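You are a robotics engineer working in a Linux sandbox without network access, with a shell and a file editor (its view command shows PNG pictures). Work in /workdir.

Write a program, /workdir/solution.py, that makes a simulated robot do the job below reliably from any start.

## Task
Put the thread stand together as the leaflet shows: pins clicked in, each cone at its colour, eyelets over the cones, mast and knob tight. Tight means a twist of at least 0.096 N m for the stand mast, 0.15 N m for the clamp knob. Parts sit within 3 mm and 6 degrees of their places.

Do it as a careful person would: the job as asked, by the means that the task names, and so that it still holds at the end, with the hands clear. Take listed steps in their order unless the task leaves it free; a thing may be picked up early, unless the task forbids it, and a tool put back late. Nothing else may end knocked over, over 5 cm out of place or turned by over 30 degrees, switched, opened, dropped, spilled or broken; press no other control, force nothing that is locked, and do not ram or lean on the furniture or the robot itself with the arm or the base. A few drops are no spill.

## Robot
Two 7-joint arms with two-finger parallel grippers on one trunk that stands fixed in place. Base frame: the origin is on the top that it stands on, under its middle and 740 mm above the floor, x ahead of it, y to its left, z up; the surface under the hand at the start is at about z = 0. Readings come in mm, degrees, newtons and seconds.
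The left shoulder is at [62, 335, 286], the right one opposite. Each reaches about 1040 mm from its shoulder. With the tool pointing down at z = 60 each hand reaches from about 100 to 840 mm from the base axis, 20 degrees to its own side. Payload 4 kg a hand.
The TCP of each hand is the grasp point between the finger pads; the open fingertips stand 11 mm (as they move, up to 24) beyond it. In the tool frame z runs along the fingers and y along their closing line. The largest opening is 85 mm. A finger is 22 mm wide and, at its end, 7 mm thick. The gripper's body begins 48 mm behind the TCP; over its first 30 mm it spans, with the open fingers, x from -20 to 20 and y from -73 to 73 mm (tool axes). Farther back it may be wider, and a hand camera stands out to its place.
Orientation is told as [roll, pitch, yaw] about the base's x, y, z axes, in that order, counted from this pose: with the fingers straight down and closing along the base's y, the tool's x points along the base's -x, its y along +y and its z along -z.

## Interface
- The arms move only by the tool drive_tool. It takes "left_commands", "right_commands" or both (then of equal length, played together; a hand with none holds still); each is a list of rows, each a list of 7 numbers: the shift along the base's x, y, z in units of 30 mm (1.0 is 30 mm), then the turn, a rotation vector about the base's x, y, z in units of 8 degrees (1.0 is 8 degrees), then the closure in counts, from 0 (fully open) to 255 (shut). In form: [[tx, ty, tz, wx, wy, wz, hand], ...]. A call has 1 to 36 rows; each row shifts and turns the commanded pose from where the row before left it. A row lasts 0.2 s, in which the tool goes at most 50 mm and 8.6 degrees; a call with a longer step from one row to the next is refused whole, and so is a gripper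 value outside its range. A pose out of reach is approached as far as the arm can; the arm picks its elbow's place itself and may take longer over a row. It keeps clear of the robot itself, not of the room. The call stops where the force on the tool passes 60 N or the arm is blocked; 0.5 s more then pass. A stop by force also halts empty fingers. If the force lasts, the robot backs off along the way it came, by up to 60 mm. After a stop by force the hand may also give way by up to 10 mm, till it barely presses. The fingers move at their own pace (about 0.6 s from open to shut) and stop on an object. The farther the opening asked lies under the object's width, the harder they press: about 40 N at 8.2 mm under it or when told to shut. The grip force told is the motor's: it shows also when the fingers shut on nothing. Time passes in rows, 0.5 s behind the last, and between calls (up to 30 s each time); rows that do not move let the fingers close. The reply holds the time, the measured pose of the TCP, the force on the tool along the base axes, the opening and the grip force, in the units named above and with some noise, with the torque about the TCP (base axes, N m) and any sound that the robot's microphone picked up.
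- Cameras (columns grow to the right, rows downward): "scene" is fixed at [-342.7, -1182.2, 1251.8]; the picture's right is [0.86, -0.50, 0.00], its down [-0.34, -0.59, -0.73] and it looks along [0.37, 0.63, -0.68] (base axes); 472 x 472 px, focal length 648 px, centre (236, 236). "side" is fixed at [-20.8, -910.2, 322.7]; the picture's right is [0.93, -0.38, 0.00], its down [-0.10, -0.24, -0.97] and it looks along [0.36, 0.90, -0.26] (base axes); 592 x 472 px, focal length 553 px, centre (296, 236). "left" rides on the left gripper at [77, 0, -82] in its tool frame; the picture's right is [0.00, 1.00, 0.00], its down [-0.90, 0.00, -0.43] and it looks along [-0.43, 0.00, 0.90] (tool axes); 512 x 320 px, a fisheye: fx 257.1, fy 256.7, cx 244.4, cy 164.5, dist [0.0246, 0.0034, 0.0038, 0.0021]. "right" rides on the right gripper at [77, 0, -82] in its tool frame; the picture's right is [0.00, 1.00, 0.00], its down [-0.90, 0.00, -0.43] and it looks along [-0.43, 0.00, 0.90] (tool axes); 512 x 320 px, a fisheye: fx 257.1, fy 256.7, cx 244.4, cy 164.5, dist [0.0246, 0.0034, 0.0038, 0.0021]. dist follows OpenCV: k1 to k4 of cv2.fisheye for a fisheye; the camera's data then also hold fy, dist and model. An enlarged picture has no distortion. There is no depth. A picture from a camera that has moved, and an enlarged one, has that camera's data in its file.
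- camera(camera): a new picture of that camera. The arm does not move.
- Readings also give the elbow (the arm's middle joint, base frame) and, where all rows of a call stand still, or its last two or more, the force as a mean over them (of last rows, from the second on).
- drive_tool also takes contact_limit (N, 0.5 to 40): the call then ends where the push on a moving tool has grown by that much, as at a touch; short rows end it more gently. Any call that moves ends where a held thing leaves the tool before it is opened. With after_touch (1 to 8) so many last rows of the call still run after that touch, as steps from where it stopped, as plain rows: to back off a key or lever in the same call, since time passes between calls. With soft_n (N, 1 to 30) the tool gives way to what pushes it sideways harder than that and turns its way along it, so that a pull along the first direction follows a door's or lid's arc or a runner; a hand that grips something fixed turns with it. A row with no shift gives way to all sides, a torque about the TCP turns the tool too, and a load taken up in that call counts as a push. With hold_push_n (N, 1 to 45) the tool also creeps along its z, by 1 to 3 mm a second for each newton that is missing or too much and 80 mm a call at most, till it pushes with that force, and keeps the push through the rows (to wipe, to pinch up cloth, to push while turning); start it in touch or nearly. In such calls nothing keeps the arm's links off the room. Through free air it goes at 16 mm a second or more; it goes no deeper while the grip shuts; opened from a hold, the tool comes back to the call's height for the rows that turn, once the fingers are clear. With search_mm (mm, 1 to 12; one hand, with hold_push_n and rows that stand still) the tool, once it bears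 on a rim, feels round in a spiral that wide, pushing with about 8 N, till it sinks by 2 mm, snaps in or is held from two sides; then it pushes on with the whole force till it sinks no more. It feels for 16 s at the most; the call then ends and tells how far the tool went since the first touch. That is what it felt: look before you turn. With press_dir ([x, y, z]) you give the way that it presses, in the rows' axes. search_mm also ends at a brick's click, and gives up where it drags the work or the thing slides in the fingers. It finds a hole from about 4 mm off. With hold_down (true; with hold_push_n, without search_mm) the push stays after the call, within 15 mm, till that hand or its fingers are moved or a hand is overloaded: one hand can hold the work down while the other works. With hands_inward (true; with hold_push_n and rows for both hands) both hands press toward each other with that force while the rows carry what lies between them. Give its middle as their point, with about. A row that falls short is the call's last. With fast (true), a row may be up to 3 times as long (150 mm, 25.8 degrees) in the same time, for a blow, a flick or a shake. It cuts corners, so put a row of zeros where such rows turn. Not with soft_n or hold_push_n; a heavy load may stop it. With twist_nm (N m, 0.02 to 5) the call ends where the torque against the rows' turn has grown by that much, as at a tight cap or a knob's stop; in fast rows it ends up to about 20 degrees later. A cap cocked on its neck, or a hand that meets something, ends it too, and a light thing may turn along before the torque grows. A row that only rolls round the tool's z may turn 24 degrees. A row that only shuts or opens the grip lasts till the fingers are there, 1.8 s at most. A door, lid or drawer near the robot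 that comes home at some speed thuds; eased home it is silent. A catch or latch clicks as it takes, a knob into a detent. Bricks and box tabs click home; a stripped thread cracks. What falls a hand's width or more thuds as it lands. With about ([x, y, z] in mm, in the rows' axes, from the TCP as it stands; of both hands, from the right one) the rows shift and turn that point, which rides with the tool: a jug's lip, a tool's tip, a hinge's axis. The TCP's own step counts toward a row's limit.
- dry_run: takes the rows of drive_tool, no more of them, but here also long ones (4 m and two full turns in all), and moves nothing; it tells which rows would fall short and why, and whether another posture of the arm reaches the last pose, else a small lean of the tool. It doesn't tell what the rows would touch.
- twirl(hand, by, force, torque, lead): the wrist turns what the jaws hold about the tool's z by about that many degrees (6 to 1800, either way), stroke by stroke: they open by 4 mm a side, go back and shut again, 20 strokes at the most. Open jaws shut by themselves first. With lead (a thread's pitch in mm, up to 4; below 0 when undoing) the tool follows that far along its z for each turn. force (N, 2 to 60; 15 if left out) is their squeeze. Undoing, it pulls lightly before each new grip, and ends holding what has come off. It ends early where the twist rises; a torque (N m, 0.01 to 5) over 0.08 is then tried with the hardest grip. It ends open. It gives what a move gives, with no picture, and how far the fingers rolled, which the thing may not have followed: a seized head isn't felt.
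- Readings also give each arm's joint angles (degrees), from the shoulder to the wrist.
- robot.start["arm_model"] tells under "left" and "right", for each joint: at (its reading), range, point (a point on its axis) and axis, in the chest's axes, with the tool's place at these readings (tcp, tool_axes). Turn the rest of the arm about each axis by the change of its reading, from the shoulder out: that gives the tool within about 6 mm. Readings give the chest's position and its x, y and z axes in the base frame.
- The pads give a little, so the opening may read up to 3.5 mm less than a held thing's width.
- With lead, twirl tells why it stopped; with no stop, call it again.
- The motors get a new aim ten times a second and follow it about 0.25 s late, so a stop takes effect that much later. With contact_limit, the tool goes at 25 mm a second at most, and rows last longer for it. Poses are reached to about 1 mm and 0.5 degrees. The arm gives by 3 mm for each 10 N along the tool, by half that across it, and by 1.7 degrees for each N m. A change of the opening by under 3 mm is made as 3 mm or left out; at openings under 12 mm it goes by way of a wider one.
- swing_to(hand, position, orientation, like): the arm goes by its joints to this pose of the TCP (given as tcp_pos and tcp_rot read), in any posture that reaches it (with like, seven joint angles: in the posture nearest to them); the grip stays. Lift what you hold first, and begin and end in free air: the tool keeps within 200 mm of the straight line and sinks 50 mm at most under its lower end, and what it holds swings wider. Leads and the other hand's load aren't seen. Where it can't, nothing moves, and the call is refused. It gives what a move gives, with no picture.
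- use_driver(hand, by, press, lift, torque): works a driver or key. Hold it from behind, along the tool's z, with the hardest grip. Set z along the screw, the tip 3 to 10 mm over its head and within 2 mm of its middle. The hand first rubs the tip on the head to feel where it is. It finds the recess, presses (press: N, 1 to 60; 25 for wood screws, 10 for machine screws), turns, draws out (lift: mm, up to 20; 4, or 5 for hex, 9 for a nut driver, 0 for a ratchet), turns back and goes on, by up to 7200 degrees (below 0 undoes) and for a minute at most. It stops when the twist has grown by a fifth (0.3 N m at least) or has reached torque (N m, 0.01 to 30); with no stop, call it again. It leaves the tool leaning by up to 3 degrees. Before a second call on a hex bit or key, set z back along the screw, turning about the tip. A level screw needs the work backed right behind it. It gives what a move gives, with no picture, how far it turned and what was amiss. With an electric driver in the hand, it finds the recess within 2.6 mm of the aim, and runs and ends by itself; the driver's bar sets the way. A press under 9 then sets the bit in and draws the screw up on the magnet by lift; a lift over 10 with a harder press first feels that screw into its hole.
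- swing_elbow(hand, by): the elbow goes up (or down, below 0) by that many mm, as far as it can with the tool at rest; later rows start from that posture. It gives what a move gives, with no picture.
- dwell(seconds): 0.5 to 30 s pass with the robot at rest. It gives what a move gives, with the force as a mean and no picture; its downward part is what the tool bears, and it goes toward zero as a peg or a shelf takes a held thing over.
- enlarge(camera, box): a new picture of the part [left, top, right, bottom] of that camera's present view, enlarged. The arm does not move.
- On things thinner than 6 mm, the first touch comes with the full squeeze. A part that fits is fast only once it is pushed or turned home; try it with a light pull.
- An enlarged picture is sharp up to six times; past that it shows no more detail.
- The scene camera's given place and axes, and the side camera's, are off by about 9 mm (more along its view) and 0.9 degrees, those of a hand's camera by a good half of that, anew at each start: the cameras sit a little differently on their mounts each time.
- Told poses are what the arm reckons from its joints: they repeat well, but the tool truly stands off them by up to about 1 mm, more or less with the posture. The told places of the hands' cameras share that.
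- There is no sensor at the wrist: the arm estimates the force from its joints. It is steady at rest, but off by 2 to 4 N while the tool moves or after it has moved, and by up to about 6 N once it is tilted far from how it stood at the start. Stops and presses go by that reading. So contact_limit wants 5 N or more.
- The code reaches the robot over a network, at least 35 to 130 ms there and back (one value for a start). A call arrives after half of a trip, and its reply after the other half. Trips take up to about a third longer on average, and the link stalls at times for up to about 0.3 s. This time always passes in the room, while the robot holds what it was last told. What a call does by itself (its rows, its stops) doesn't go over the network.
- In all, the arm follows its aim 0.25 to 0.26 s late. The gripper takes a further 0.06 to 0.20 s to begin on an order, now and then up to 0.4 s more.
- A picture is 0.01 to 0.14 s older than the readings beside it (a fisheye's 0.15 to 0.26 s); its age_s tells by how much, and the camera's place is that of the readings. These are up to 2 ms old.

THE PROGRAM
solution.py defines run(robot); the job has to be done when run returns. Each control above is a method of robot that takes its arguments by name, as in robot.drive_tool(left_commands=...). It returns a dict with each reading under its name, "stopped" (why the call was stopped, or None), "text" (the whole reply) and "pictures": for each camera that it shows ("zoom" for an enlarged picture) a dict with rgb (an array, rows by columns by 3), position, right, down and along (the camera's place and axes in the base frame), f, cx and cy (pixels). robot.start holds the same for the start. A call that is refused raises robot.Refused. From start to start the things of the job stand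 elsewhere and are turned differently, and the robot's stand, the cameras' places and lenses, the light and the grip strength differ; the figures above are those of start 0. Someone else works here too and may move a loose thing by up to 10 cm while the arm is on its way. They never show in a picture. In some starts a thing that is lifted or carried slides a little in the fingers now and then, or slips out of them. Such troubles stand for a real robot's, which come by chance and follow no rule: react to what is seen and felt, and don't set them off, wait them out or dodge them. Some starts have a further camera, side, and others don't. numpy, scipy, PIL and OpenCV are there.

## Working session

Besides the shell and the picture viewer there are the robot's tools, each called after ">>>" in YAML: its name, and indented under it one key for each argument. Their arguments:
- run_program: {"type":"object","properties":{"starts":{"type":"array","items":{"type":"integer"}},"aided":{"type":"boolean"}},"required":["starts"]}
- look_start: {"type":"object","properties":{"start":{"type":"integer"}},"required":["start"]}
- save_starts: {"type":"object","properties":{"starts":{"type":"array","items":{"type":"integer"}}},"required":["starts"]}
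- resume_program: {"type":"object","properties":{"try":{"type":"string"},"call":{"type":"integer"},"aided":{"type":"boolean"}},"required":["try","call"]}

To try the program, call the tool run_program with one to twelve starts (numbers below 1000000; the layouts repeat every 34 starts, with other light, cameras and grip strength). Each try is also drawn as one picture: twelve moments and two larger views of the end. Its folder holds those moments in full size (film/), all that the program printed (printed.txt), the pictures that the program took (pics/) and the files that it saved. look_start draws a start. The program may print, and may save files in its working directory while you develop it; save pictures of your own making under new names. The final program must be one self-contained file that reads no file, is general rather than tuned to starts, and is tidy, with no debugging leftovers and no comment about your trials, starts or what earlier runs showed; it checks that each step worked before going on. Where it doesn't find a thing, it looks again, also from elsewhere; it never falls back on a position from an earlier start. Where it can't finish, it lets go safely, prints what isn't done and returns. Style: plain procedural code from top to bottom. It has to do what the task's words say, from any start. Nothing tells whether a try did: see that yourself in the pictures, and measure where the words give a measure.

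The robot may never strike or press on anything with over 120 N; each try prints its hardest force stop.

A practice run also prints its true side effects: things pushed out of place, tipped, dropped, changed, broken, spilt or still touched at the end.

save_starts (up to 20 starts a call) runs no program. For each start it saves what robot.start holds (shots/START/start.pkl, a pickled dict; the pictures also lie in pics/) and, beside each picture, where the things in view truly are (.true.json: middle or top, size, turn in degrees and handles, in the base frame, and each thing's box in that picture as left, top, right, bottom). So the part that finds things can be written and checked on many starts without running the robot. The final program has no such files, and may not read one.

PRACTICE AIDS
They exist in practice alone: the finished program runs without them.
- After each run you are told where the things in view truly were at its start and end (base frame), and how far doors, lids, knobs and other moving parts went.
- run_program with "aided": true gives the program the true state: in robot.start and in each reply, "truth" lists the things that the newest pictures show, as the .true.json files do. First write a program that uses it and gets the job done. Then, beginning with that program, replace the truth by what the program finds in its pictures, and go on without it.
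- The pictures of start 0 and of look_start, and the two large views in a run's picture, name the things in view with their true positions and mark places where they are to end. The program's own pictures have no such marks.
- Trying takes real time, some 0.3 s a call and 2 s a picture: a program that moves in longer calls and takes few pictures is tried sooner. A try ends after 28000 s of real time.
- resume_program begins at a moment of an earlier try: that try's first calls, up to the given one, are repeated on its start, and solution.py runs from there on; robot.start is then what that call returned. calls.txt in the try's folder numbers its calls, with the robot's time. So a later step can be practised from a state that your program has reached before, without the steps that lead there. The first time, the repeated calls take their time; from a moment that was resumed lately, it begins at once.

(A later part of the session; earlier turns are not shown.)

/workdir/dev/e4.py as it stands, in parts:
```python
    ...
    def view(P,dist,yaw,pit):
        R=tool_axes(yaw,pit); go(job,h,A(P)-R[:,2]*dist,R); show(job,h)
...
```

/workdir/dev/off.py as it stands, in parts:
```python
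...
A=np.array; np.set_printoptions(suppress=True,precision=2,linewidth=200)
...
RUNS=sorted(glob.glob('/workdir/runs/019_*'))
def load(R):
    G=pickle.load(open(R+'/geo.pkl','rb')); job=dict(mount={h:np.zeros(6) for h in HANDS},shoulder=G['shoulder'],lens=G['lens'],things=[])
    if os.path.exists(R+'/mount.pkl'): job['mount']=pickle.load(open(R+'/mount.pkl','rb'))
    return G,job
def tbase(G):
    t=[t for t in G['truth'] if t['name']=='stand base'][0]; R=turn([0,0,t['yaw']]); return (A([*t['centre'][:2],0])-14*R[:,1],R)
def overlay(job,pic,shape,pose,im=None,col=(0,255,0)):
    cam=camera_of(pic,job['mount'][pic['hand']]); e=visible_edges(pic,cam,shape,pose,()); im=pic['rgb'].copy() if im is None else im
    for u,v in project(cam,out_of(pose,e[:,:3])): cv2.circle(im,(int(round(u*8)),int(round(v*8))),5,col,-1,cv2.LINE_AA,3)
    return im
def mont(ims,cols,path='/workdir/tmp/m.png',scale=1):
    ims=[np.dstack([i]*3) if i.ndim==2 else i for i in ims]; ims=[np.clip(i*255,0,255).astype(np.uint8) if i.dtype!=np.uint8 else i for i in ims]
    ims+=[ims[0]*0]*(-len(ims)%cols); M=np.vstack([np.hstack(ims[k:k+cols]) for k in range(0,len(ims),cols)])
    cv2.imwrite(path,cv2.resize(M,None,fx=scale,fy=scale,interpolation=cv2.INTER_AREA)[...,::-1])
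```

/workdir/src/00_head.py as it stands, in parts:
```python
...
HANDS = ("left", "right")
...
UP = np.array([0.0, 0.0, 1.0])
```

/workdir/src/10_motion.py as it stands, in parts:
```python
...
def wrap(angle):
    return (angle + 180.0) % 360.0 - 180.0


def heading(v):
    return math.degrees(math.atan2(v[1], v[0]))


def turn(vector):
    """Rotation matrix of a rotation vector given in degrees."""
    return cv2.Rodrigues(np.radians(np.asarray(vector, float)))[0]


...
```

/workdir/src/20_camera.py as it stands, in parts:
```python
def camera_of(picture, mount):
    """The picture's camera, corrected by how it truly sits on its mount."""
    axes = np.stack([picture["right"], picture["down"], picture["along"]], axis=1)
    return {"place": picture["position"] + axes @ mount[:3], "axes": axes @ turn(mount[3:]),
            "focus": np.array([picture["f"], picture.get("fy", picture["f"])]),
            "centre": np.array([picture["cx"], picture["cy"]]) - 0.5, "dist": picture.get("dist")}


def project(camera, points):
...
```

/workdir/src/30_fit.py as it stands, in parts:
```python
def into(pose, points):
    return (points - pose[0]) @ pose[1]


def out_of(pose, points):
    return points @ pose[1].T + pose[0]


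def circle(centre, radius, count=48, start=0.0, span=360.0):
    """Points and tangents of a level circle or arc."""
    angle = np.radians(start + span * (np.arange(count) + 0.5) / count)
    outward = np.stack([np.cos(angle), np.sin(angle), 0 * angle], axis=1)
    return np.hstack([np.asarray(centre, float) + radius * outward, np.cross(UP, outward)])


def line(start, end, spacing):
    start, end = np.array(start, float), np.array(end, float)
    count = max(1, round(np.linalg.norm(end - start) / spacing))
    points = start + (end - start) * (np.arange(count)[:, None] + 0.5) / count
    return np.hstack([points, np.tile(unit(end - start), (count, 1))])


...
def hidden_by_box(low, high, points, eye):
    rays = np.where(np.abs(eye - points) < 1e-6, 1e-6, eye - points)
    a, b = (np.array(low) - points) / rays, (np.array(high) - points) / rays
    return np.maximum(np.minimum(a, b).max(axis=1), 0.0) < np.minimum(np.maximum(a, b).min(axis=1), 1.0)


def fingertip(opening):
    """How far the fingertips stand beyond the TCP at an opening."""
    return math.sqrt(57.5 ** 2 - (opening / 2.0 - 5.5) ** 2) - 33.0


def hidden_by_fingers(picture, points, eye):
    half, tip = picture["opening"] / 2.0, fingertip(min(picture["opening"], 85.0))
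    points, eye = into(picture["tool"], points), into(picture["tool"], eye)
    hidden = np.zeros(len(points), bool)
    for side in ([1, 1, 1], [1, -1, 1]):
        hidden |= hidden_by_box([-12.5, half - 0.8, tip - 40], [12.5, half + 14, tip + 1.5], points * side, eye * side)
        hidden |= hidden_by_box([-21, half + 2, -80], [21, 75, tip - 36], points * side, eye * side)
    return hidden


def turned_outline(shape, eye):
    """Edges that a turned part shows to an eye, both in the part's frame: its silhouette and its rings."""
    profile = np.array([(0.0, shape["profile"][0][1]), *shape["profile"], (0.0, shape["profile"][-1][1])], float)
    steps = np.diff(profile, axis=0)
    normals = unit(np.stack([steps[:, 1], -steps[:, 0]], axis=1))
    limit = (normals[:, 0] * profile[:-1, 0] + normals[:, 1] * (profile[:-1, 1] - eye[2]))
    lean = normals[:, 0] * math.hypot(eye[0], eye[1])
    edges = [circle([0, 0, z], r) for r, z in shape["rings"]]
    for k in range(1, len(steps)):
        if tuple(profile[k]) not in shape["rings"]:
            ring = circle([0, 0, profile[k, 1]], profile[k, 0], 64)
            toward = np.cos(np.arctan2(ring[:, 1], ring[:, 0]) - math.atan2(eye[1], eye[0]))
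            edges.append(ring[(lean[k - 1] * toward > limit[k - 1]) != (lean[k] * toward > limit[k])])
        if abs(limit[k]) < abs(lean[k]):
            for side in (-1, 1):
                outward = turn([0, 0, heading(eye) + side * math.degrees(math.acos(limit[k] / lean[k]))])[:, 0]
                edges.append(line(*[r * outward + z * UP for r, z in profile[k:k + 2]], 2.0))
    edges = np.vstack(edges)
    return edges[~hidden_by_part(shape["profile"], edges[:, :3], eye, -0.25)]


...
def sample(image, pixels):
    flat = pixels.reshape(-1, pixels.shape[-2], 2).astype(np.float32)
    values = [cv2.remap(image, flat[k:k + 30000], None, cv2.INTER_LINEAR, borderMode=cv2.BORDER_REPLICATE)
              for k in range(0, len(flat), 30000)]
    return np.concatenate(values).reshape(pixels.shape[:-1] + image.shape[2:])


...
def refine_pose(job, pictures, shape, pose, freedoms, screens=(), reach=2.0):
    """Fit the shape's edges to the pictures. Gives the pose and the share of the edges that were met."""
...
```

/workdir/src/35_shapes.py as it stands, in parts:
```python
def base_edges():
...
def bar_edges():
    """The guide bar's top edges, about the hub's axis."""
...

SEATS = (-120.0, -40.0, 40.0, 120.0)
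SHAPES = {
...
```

View /workdir/tmp/m.png

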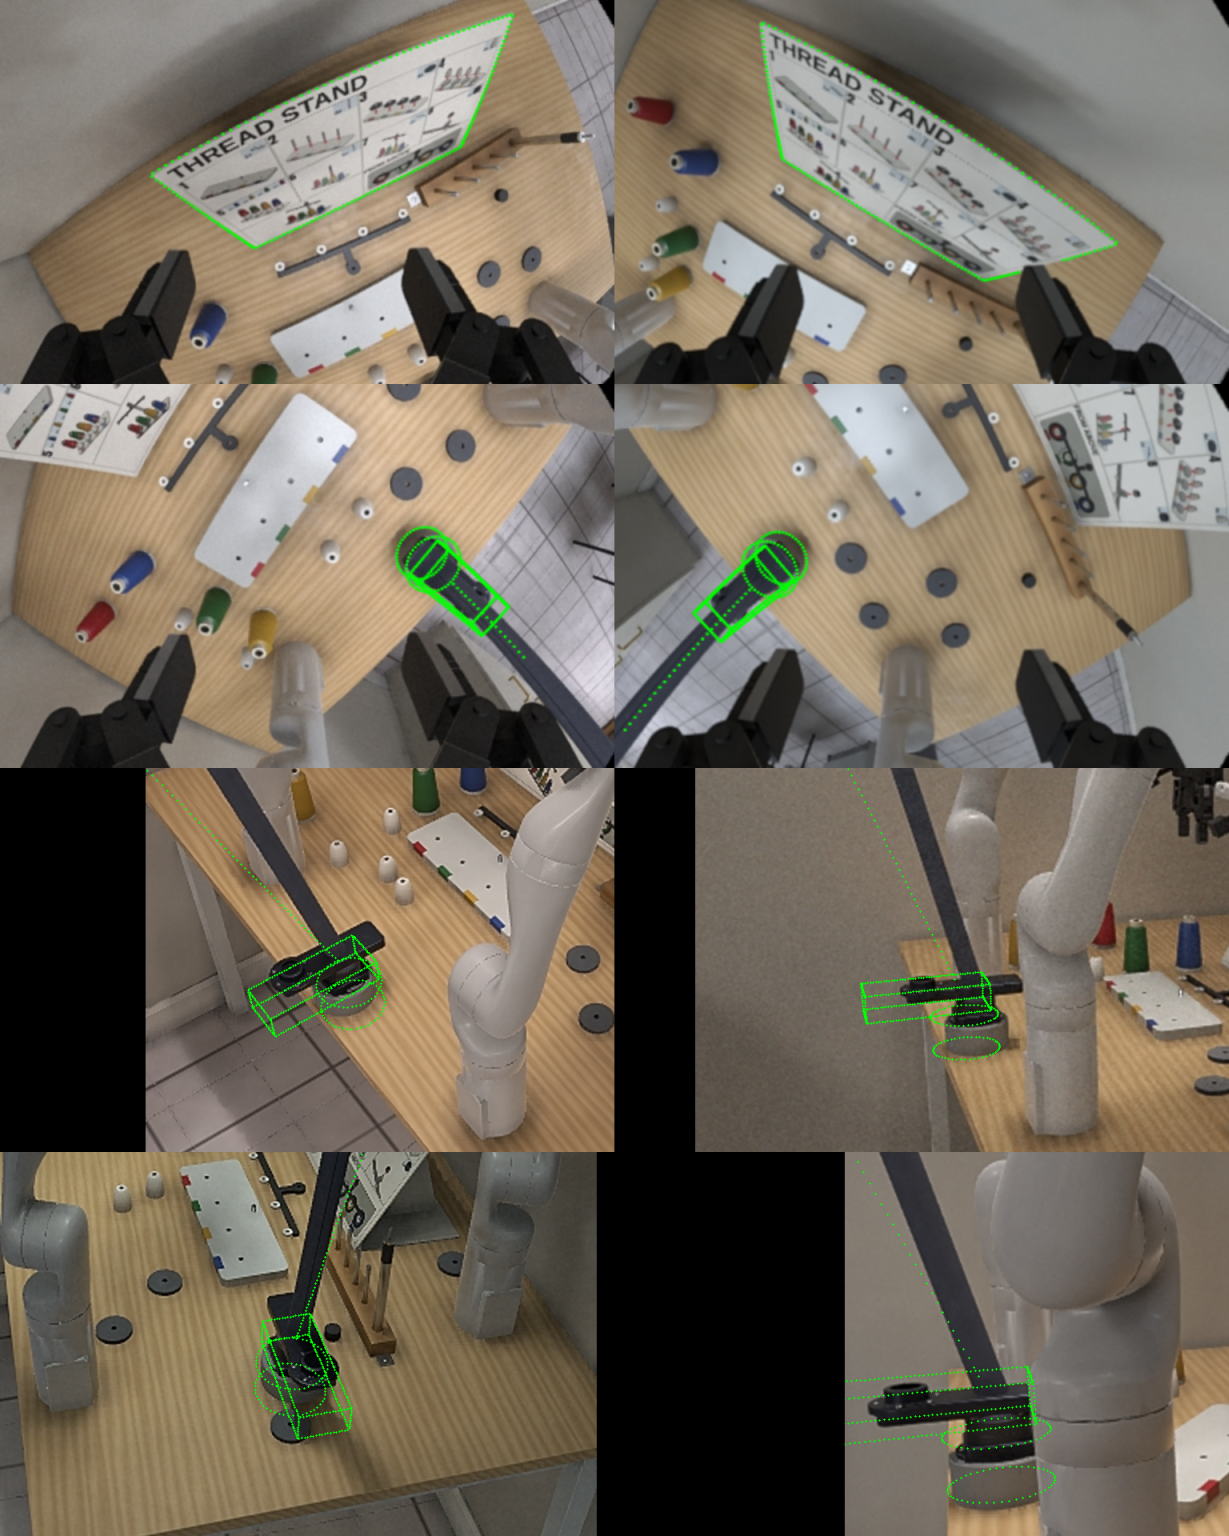

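```bash
cd /workdir
python - <<'E'
s=open('src/35_shapes.py').read()
s=s[:s.index('SEATS = (')]
s+='''def frame_edges(corners, spacing):
    return np.vstack([line(a, b, spacing) for a, b in zip(corners, corners[1:] + corners[:1])])


def box_points(low, high, spacing=8.0):
    steps = [np.linspace(a, b, 1 + math.ceil((b - a) / spacing)) for a, b in zip(low, high)]
    return np.stack(np.meshgrid(*steps), axis=-1).reshape(-1, 3)


def ring(radius, height, count=12):
    return circle([0, 0, height], radius, count)[:, :3]


def turned_part(profile, rings, patches=()):
    """A part made by turning a profile of (radius, height) pairs about its upright axis."""
    radii, heights = np.array(profile, float).T
    levels = np.linspace(heights[0], heights[-1], 2 + int(heights[-1] / 8))
    solid = [ring(r, z, 4 + int(0.7 * r)) for r, z in zip(np.interp(levels, heights, radii), levels)]
    solid.append(ring(radii[-1] / 2, heights[-1], 6))
    box = ([-radii.max(), -radii.max(), 0], [radii.max(), radii.max(), heights[-1]])
    return {"profile": profile, "rings": rings, "patches": patches, "solid": np.vstack(solid), "boxes": [box]}


def boxy_part(edges, boxes, patches):
    return {"edges": edges, "patches": patches, "solid": np.vstack([box_points(*box) for box in boxes]), "boxes": boxes}


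def leaning(points):
    """Points on the leaflet's easel, given as if it stood upright."""
    return points + 0.6 * points[:, 2:] * [0, 1, 0]


def thread_cone(colour):
    return turned_part([(27, 0), (27.3, 8), (20.4, 92), (12.4, 98.5), (11.8, 108)], [(11.8, 108), (7.4, 108)],
                       [(colour, ring(14, 20)), (colour, ring(12, 50)), ("wood", ring(38, 0))])


SEATS = (-120.0, -40.0, 40.0, 120.0)
COLOURS = ("red", "green", "yellow", "blue")
RACK_PINS = (0.0, 45.0, 90.0, 135.0)
RACK_MAST = 195.0
SHAPES = {
    "base": boxy_part(base_edges(), [([-165, -44, 12], [165, 72, 20]), ([-4, 52, 20], [4, 60, 34])],
                      [("white", box_points([-150, -20, 20], [150, 60, 20], 40)),
                       ("wood", frame_edges([[-177, -56, 0], [177, -56, 0], [177, 84, 0], [-177, 84, 0]], 25)[:, :3]),
                       ("coloured", np.vstack([box_points([x - 8, -38, 20], [x + 8, -38, 20]) for x in SEATS]))]),
    "leaflet": {"edges": frame_edges([[-219, 2, 3], [219, 2, 3], [219, 153, 255], [-219, 153, 255]], 8),
                "solid": np.vstack([leaning(box_points([-219, 0, 0], [219, 0, 255], 10)),
                                    box_points([-215, 20, 4], [215, 200, 4], 15), box_points([-130, 170, 0], [130, 170, 240], 20)]),
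                "patches": [("white", leaning(box_points([-205, 0, 20], [205, 0, 20], 30))),
                            ("white", leaning(box_points([-205, 0, 240], [205, 0, 240], 30))),
                            ("air", leaning(box_points([-205, 0, 280], [205, 0, 280], 30))),
                            ("air", leaning(np.array([[x, 0, z] for x in (-235, 235) for z in (20, 50, 240)]))),
                            ("wood", box_points([-205, -16, 0], [205, -16, 0], 30))]},
    "rack": boxy_part(np.vstack([frame_edges([[-25, -20, 30], [225, -20, 30], [225, 20, 30], [-25, 20, 30]], 4)]),
                      [([-25, -20, 0], [225, 20, 30]), ([-50, -12, 0], [250, 12, 5])],
                      [("rack", box_points([-15, -11, 30], [215, 11, 30], 22)),
                       ("wood", box_points([-15, -32, 0], [215, 32, 0], 64)),
                       ("dark", np.array([[RACK_MAST, 0, 184]])), ("grey", np.array([[-37, 0, 0], [237, 0, 0]]))]),
    "bar": boxy_part(bar_edges(), [([-130, -65, 2], [130, -38, 10]), ([-13, -38, 2], [13, 13, 10])],
                     [("dark", box_points([-120, -43, 9], [120, -43, 9], 20)), ("dark", box_points([0, -30, 9], [0, 6, 9])),
                      ("wood", np.array([[x, y, 0] for x in (-90, -70, -22, 22, 70, 90) for y in (-58, -27)]))]),
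    "pad": turned_part([(28.9, 0), (28.9, 8), (27.9, 9)], [(4.5, 9)],
                       [("dark", ring(12, 9)), ("dark", ring(23, 9)), ("wood", ring(37, 0))]),
    "knob": turned_part([(12.8, 0), (12.8, 16.5)], [], [("dark", ring(7, 9)), ("wood", ring(21, 0))]),
    "insert": turned_part([(17, 0), (17, 12), (12.5, 40), (9, 44)], [(4.5, 44)],
                          [("white", ring(9, 20)), ("white", ring(6, 30)), ("wood", ring(26, 0))]),
    "pin": turned_part([(3, 0), (4, 1), (4, 99), (3, 100)], [(3, 100)]),
    "stud": turned_part([(4, 0), (4, 13), (3, 14)], [(3, 14)]),
    "mast": turned_part([(8, 0), (8, 160), (8.35, 160.1), (8.35, 196), (8, 196.1), (8, 200), (3, 200.1), (3, 221), (2.1, 222)],
                        [(8.35, 160.1), (8.35, 196), (8, 200), (2.1, 222)]),
    **{colour + " cone": thread_cone(colour) for colour in COLOURS},
}
ON_TABLE = np.eye(6)[[0, 1]]
TURNING_ON_TABLE = np.eye(6)[[0, 1, 5]]
'''
open('src/35_shapes.py','w').write(s)
s=open('src/30_fit.py').read()
old=s[s.index('def hidden_by_fingers'):s.index('def turned_outline')]
new='''def gripper_boxes(opening):
    """The fingers, their links, the body, the camera and the wrist as boxes in the tool's frame."""
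    half, tip = min(opening, 85.0) / 2.0, fingertip(min(opening, 85.0))
    fingers = [([-11, half, tip - 40], [11, half + 13.5, tip]), ([-19, half + 2, -66], [19, half + 34, tip - 40]),
               ([-19, 20, -92], [19, 66 + half / 4.5, -62])]
    fingers += [([low[0], -high[1], low[2]], [high[0], -low[1], high[2]]) for low, high in fingers]
    return np.array(fingers + [([-20, -42, -100], [20, 42, -48]), ([-54, -16, -118], [-30, 16, -82]),
                               ([-36, -38, -140], [36, 38, -75]), ([40, -14, -116], [101, 14, -80]),
                               ([0, -46, -163], [81, 46, -139]), ([-44, -44, -355], [44, 44, -139])], float)


def hidden_by_fingers(picture, points, eye):
    points, eye = into(picture["tool"], points), into(picture["tool"], eye)
    return np.any([hidden_by_box(low - [1.5, 0.8, 1.5], high + [1.5, 0.8, 1.5], points, eye)
                   for low, high in gripper_boxes(picture["opening"])[:7]], axis=0)


'''
open('src/30_fit.py','w').write(s.replace(old,new).replace("ring = circle([0, 0, profile[k, 1]]","rim = circle([0, 0, profile[k, 1]]").replace("np.arctan2(ring[:, 1], ring[:, 0])","np.arctan2(rim[:, 1], rim[:, 0])").replace("edges.append(ring[(lean","edges.append(rim[(lean"))
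E
cat > src/45_table.py <<'E'


def ramp(values, start, end):
    return np.clip((values - start) / (end - start), 0.0, 1.0)


def tints(picture):
    """Per pixel, compared with the wooden top: how much redder, bluer and brighter it is, as logarithms."""
    logs = np.log(cv2.GaussianBlur(picture["rgb"].astype(np.float32), (0, 0), 0.8) + 6.0)
    redder, bluer, brighter = logs[..., 0] - logs[..., 1], logs[..., 2] - logs[..., 1], logs[..., 1]
    wood = np.abs(redder - bluer - np.percentile(redder - bluer, 90)) < 0.15
    redder, bluer, brighter = (v - np.median(v[wood]) for v in (redder, bluer, brighter))
    wood = ((np.abs(redder) < 0.08) & (np.abs(bluer) < 0.08) & (brighter > -0.9)).astype(np.float32)
    total, weight = (cv2.GaussianBlur(cv2.resize(v, None, fx=0.125, fy=0.125, interpolation=cv2.INTER_AREA), (0, 0), 4.0)
                     for v in (wood * brighter, wood))
    return redder, bluer, brighter - cv2.resize(total / (weight + 1e-4), wood.shape[::-1])


def materials(picture):
    """For each kind of surface, how much each pixel looks like it."""
    redder, bluer, brighter = tints(picture)
    maps = {"red": ramp(redder, 0.3, 0.55), "green": ramp(-redder, 0.25, 0.4) * ramp(bluer, 0.25, 0.1),
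            "yellow": ramp(-bluer, 0.2, 0.35) * ramp(redder, -0.25, -0.1), "blue": ramp(bluer, 0.45, 0.6)}
    maps["coloured"] = np.max(list(maps.values()), axis=0)
    maps["grey"] = np.maximum(ramp(bluer - redder, 0.1, 0.28), ramp(brighter, -0.8, -1.2)) * (1.0 - maps["coloured"])
    maps["white"] = maps["grey"] * ramp(brighter, -0.35, -0.1)
    maps["dark"] = maps["grey"] * ramp(brighter, -0.15, -0.35)
    maps["wood"] = 1.0 - np.maximum(maps["grey"], maps["coloured"])
    maps["rack"] = maps["wood"] * ramp(redder - bluer - 0.3 * brighter, 0.05, 0.16)
    return maps


def table_view(job, pictures, low, high):
    """What the pictures show of a stretch of the table, ready to be laid onto a grid at any height."""
    x, y = np.meshgrid(np.arange(low[0], high[0], CELL), np.arange(low[1], high[1], CELL), indexing="ij")
    sights = []
    for picture in pictures:
        camera = camera_of(picture, job["mount"][picture["hand"]])
        fingers = np.vstack([box_points(*box, 2.5) for box in gripper_boxes(picture["opening"])[:7]])
        clear = np.ones(picture["rgb"].shape[:2], np.float32)
        for u, v in np.unique((project(camera, out_of(picture["tool"], fingers)) / 4).astype(int), axis=0).tolist():
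            cv2.circle(clear, (4 * u + 2, 4 * v + 2), 9, 0.0, -1)
        clear[[0, -1]] = clear[:, [0, -1]] = 0.0
        sights.append({"camera": camera, "clear": clear, "maps": materials(picture), "pixels": {}})
    return {"pictures": pictures, "grid": np.stack([x, y, 0.0 * x], axis=-1), "sights": sights, "layers": {}}


def layer(view, material, height):
    """Over the grid: how far the pictures agree on the material at that height. One sight of wood shows it is empty."""
    if (material, height) not in view["layers"]:
        seen = []
        for sight in view["sights"]:
            if height not in sight["pixels"]:
                sight["pixels"][height] = project(sight["camera"], view["grid"] + height * UP).astype(np.float32)
            maps = [sight["maps"].get(material, 0.0 * sight["clear"]), sight["maps"]["wood"], np.ones_like(sight["clear"])]
            seen.append(sample(np.dstack(maps) * sight["clear"][..., None], sight["pixels"][height]))
        like, wood, count = np.sum(seen, axis=0).transpose(2, 0, 1)
        if material == "wood":
            share = np.max(seen, axis=0)[..., 1]
        elif material == "air":
            share = np.maximum(np.max(seen, axis=0)[..., 1], 1.0 - layer(view, "white", height))
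        else:
            share = like / (0.7 * like + (0.7 if material == "rack" else 2.0) * np.abs(wood - like * (material == "rack"))
                            + 0.3 * count + 0.2)
        view["layers"][material, height] = share
    return view["layers"][material, height]


def match(view, shape, yaw):
    """Over the grid: how well the shape's patches of material are met with the shape standing there."""
    rows, columns = view["grid"].shape[:2]
    score = np.ones((rows, columns), np.float32)
    for material, points in shape["patches"]:
        total = np.zeros_like(score)
        for x, y, z in points @ turn([0, 0, yaw]).T:
            i, j = round(x / CELL), round(y / CELL)
            if abs(i) < rows and abs(j) < columns:
                shifted = layer(view, material, round(z))[max(i, 0):rows + min(i, 0), max(j, 0):columns + min(j, 0)]
                total[max(-i, 0):rows - max(i, 0), max(-j, 0):columns - max(j, 0)] += shifted
        score *= 0.05 + total / len(points)
    return score ** (1.0 / len(shape["patches"]))


def spot(job, view, kind, taken):
    """The best place for a thing of this kind, away from the points already taken. Gives its pose and score."""
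    shape, grid = SHAPES[kind], view["grid"]
    free = np.ones(grid.shape[:2], np.uint8)
    for i, j in np.unique(np.round((taken[taken[:, 2] < 60, :2] - grid[0, 0, :2]) / CELL).astype(int), axis=0).tolist():
        cv2.circle(free, (j, i), 3, 0, -1)
    best = (-1.0, None)
    for yaw in [0.0] if "profile" in shape else np.arange(-180.0, 180.0, 3.0):
        score = match(view, shape, yaw) * free
        cell = np.unravel_index(score.argmax(), score.shape)
        if score[cell] > best[0]:
            best = (float(score[cell]), (grid[cell], turn([0, 0, yaw])))
    return best[1], best[0]


CELL = 4.0
E
cat > dev/t4.py <<'E'
exec(open('/workdir/dev/off.py').read())
NAME={'pad':'felt pad','insert':'cone insert','bar':'guide bar','base':'stand base'}
ims=[]
for R in RUNS:
    G,job=load(R); P=[p for p in G['D'] if p['tag']=='survey']; t0=time.time(); out=[]
    j0=dict(job,mount={h:np.zeros(6) for h in HANDS}); v0=table_view(j0,P,(-200,-720),(940,720)); b,s=spot(j0,v0,'base',np.zeros((0,3))); T=tbase(G)
    print(R[-7:],'uncal base',(b[0]-T[0])[:2],round(wrap(heading(b[1][:,0])-heading(T[1][:,0])),1),round(s,2),round(time.time()-t0,1))
    v=table_view(job,P,(-200,-720),(940,720)); taken=np.vstack([ring(r,0,40)+c for r in (15,30,45) for c in ([0,0,0],[60,330,0],[60,-330,0])]); found=[]
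    for kind,n in (('base',1),('leaflet',1),('rack',1),('bar',1),*[(c+' cone',1) for c in COLOURS],('pad',4),('insert',4),('knob',1)):
        sc=[]
        for k in range(n):
            pose,s=spot(job,v,kind,taken); sh=SHAPES[kind]; fr=ON_TABLE if 'profile' in sh else TURNING_ON_TABLE
            p2,share=refine_pose(job,P,sh,pose,fr,reach=6); found.append((kind,p2)); taken=np.vstack([taken,out_of(p2,sh['solid'])])
            c=out_of(p2,A({'bar':[0,-25.75,0],'base':[0,14,0]}.get(kind,[0,0,0.]))); TT=[A(t['centre']) for t in G['truth'] if t['name']==NAME.get(kind,'thread cone' if 'cone' in kind else 'spool pin' if kind=='rack' else '')]
            e=min([np.linalg.norm((c-t)[:2]) for t in TT],default=-1); sc.append(f'{s:.2f}/{share:.2f}/{e:.0f}')
        out.append(f"{kind[:4]} {' '.join(sc)} [{spot(job,v,kind,taken)[1]:.2f}]")
    print('   ',' | '.join(out),round(time.time()-t0,1))
    for i in (2,7):
        im=P[i]['rgb'].copy()
        for kind,p in found: overlay(job,P[i],SHAPES[kind],p,im)
        ims.append(im)
mont(ims,4)
E
python dev/t4.py
```

```text
_start0 uncal base [ 4.97 -9.38] -1.0 0.8 0.9
    base 0.82/0.95/1 [0.53] | leaf 0.85/0.51/-1 [0.81] | rack 0.74/0.53/3 [0.63] | bar 0.98/0.66/1 [0.80] | red  0.95/0.51/6 [0.95] | gree 0.97/0.77/1 [0.97] | yell 0.99/0.43/8 [0.99] | blue 0.96/0.78/2 [0.96] | pad 1.00/0.83/1 0.99/0.86/0 0.98/0.78/0 0.97/0.81/1 [0.76] | inse 0.99/0.76/0 0.98/0.92/1 0.98/0.90/1 0.98/0.83/1 [0.86] | knob 0.93/0.78/-1 [0.75] 7.0
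start15 uncal base [ 5.   -2.76] -1.0 0.7 0.9
    base 0.83/1.00/2 [0.53] | leaf 1.00/0.65/-1 [0.83] | rack 0.74/0.80/2 [0.68] | bar 0.98/0.71/2 [0.83] | red  0.92/0.30/15 [0.92] | gree 0.98/0.88/2 [0.98] | yell 0.91/0.86/2 [0.91] | blue 0.94/0.92/1 [0.94] | pad 1.02/0.98/2 1.01/0.97/2 1.00/1.00/2 1.00/0.96/2 [0.99] | inse 0.98/0.93/2 0.97/0.96/2 0.96/0.94/1 0.94/0.82/1 [0.85] | knob 0.83/0.24/-1 [0.79] 6.9
start29 uncal base [-3.1   0.29] -2.0 0.72 0.9
    base 0.78/0.99/1 [0.53] | leaf 0.86/0.63/-1 [0.84] | rack 0.73/0.78/2 [0.64] | bar 0.97/0.72/1 [0.84] | red  0.95/0.67/5 [0.95] | gree 0.96/0.69/1 [0.96] | yell 0.98/0.83/2 [0.98] | blue 0.95/0.85/2 [0.95] | pad 1.01/0.94/1 0.99/0.98/2 0.99/0.99/1 0.98/0.98/2 [0.79] | inse 0.98/0.85/3 0.96/0.96/1 0.91/0.84/1 0.91/0.69/1 [0.81] | knob 0.97/0.99/-1 [0.80] 6.6
start30 uncal base [ 3.   -5.24] 1.0 0.73 0.9
    base 0.73/1.00/0 [0.57] | leaf 1.02/0.59/-1 [0.88] | rack 0.81/0.78/1 [0.63] | bar 0.98/0.72/1 [0.74] | red  0.99/0.87/1 [0.99] | gree 0.99/0.79/1 [0.99] | yell 0.99/0.60/2 [0.99] | blue 0.94/0.84/1 [0.94] | pad 1.01/0.96/1 0.99/0.96/1 0.98/0.95/1 0.96/0.93/1 [0.72] | inse 1.00/0.89/1 0.99/0.93/1 0.98/0.92/1 0.97/0.89/1 [0.88] | knob 0.99/1.00/-1 [0.72] 6.7
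start35 uncal base [ 6. -3.] 0.0 0.73 0.9
    base 0.77/1.00/2 [0.55] | leaf 1.01/0.59/-1 [0.84] | rack 0.79/0.82/2 [0.64] | bar 1.02/0.77/2 [0.81] | red  1.01/0.46/6 [1.01] | gree 1.00/0.68/2 [1.00] | yell 1.02/0.84/3 [1.02] | blue 0.94/0.41/3 [0.94] | pad 1.02/0.98/2 1.01/0.94/2 1.00/0.99/2 0.99/0.97/2 [0.80] | inse 0.97/0.97/2 0.96/0.92/3 0.96/0.93/2 0.87/0.19/615 [0.85] | knob 1.00/0.97/-1 [0.78] 6.6
_start5 uncal base [1.24 5.  ] 2.0 0.81 0.8
    base 0.83/0.98/1 [0.60] | leaf 0.94/0.55/-1 [0.87] | rack 0.84/0.89/2 [0.75] | bar 0.99/0.76/2 [0.80] | red  1.01/0.49/5 [1.01] | gree 0.98/0.84/2 [0.98] | yell 0.90/0.71/1 [0.90] | blue 0.99/0.76/1 [0.99] | pad 1.01/0.98/2 1.00/0.97/2 0.85/0.55/2 0.75/0.16/67 [0.75] | inse 0.98/0.88/1 0.98/0.87/1 0.97/0.94/1 0.97/0.88/2 [0.85] | knob 0.98/0.96/-1 [0.74] 6.6
start52 uncal base [6.   7.79] -1.0 0.88 0.9
    base 0.90/1.00/1 [0.54] | leaf 0.95/0.30/-1 [0.93] | rack 0.78/0.77/1 [0.61] | bar 1.02/0.78/1 [0.74] | red  0.97/0.68/1 [0.97] | gree 1.01/0.80/1 [1.01] | yell 0.97/0.45/6 [0.97] | blue 0.97/0.86/1 [0.97] | pad 1.02/1.00/0 1.01/0.98/2 1.01/0.95/1 0.93/0.85/2 [0.68] | inse 1.01/0.93/1 1.00/0.97/2 1.00/0.86/2 1.00/0.93/1 [0.86] | knob 0.86/0.98/-1 [0.69] 6.8
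_start9 uncal base [  6.39 -12.09] -1.0 0.68 0.8
    base 0.81/1.00/0 [0.49] | leaf 0.86/0.27/-1 [0.83] | rack 0.77/0.80/0 [0.70] | bar 1.01/0.78/1 [0.81] | red  0.95/0.82/1 [0.95] | gree 0.98/0.90/1 [0.98] | yell 0.98/0.84/1 [0.98] | blue 0.96/0.87/1 [0.96] | pad 1.01/0.97/1 1.00/0.97/0 1.00/0.98/1 0.92/0.81/1 [0.77] | inse 0.98/0.96/1 0.97/0.99/1 0.96/0.97/1 0.94/0.97/1 [0.82] | knob 0.97/0.86/-1 [0.77] 6.4
```

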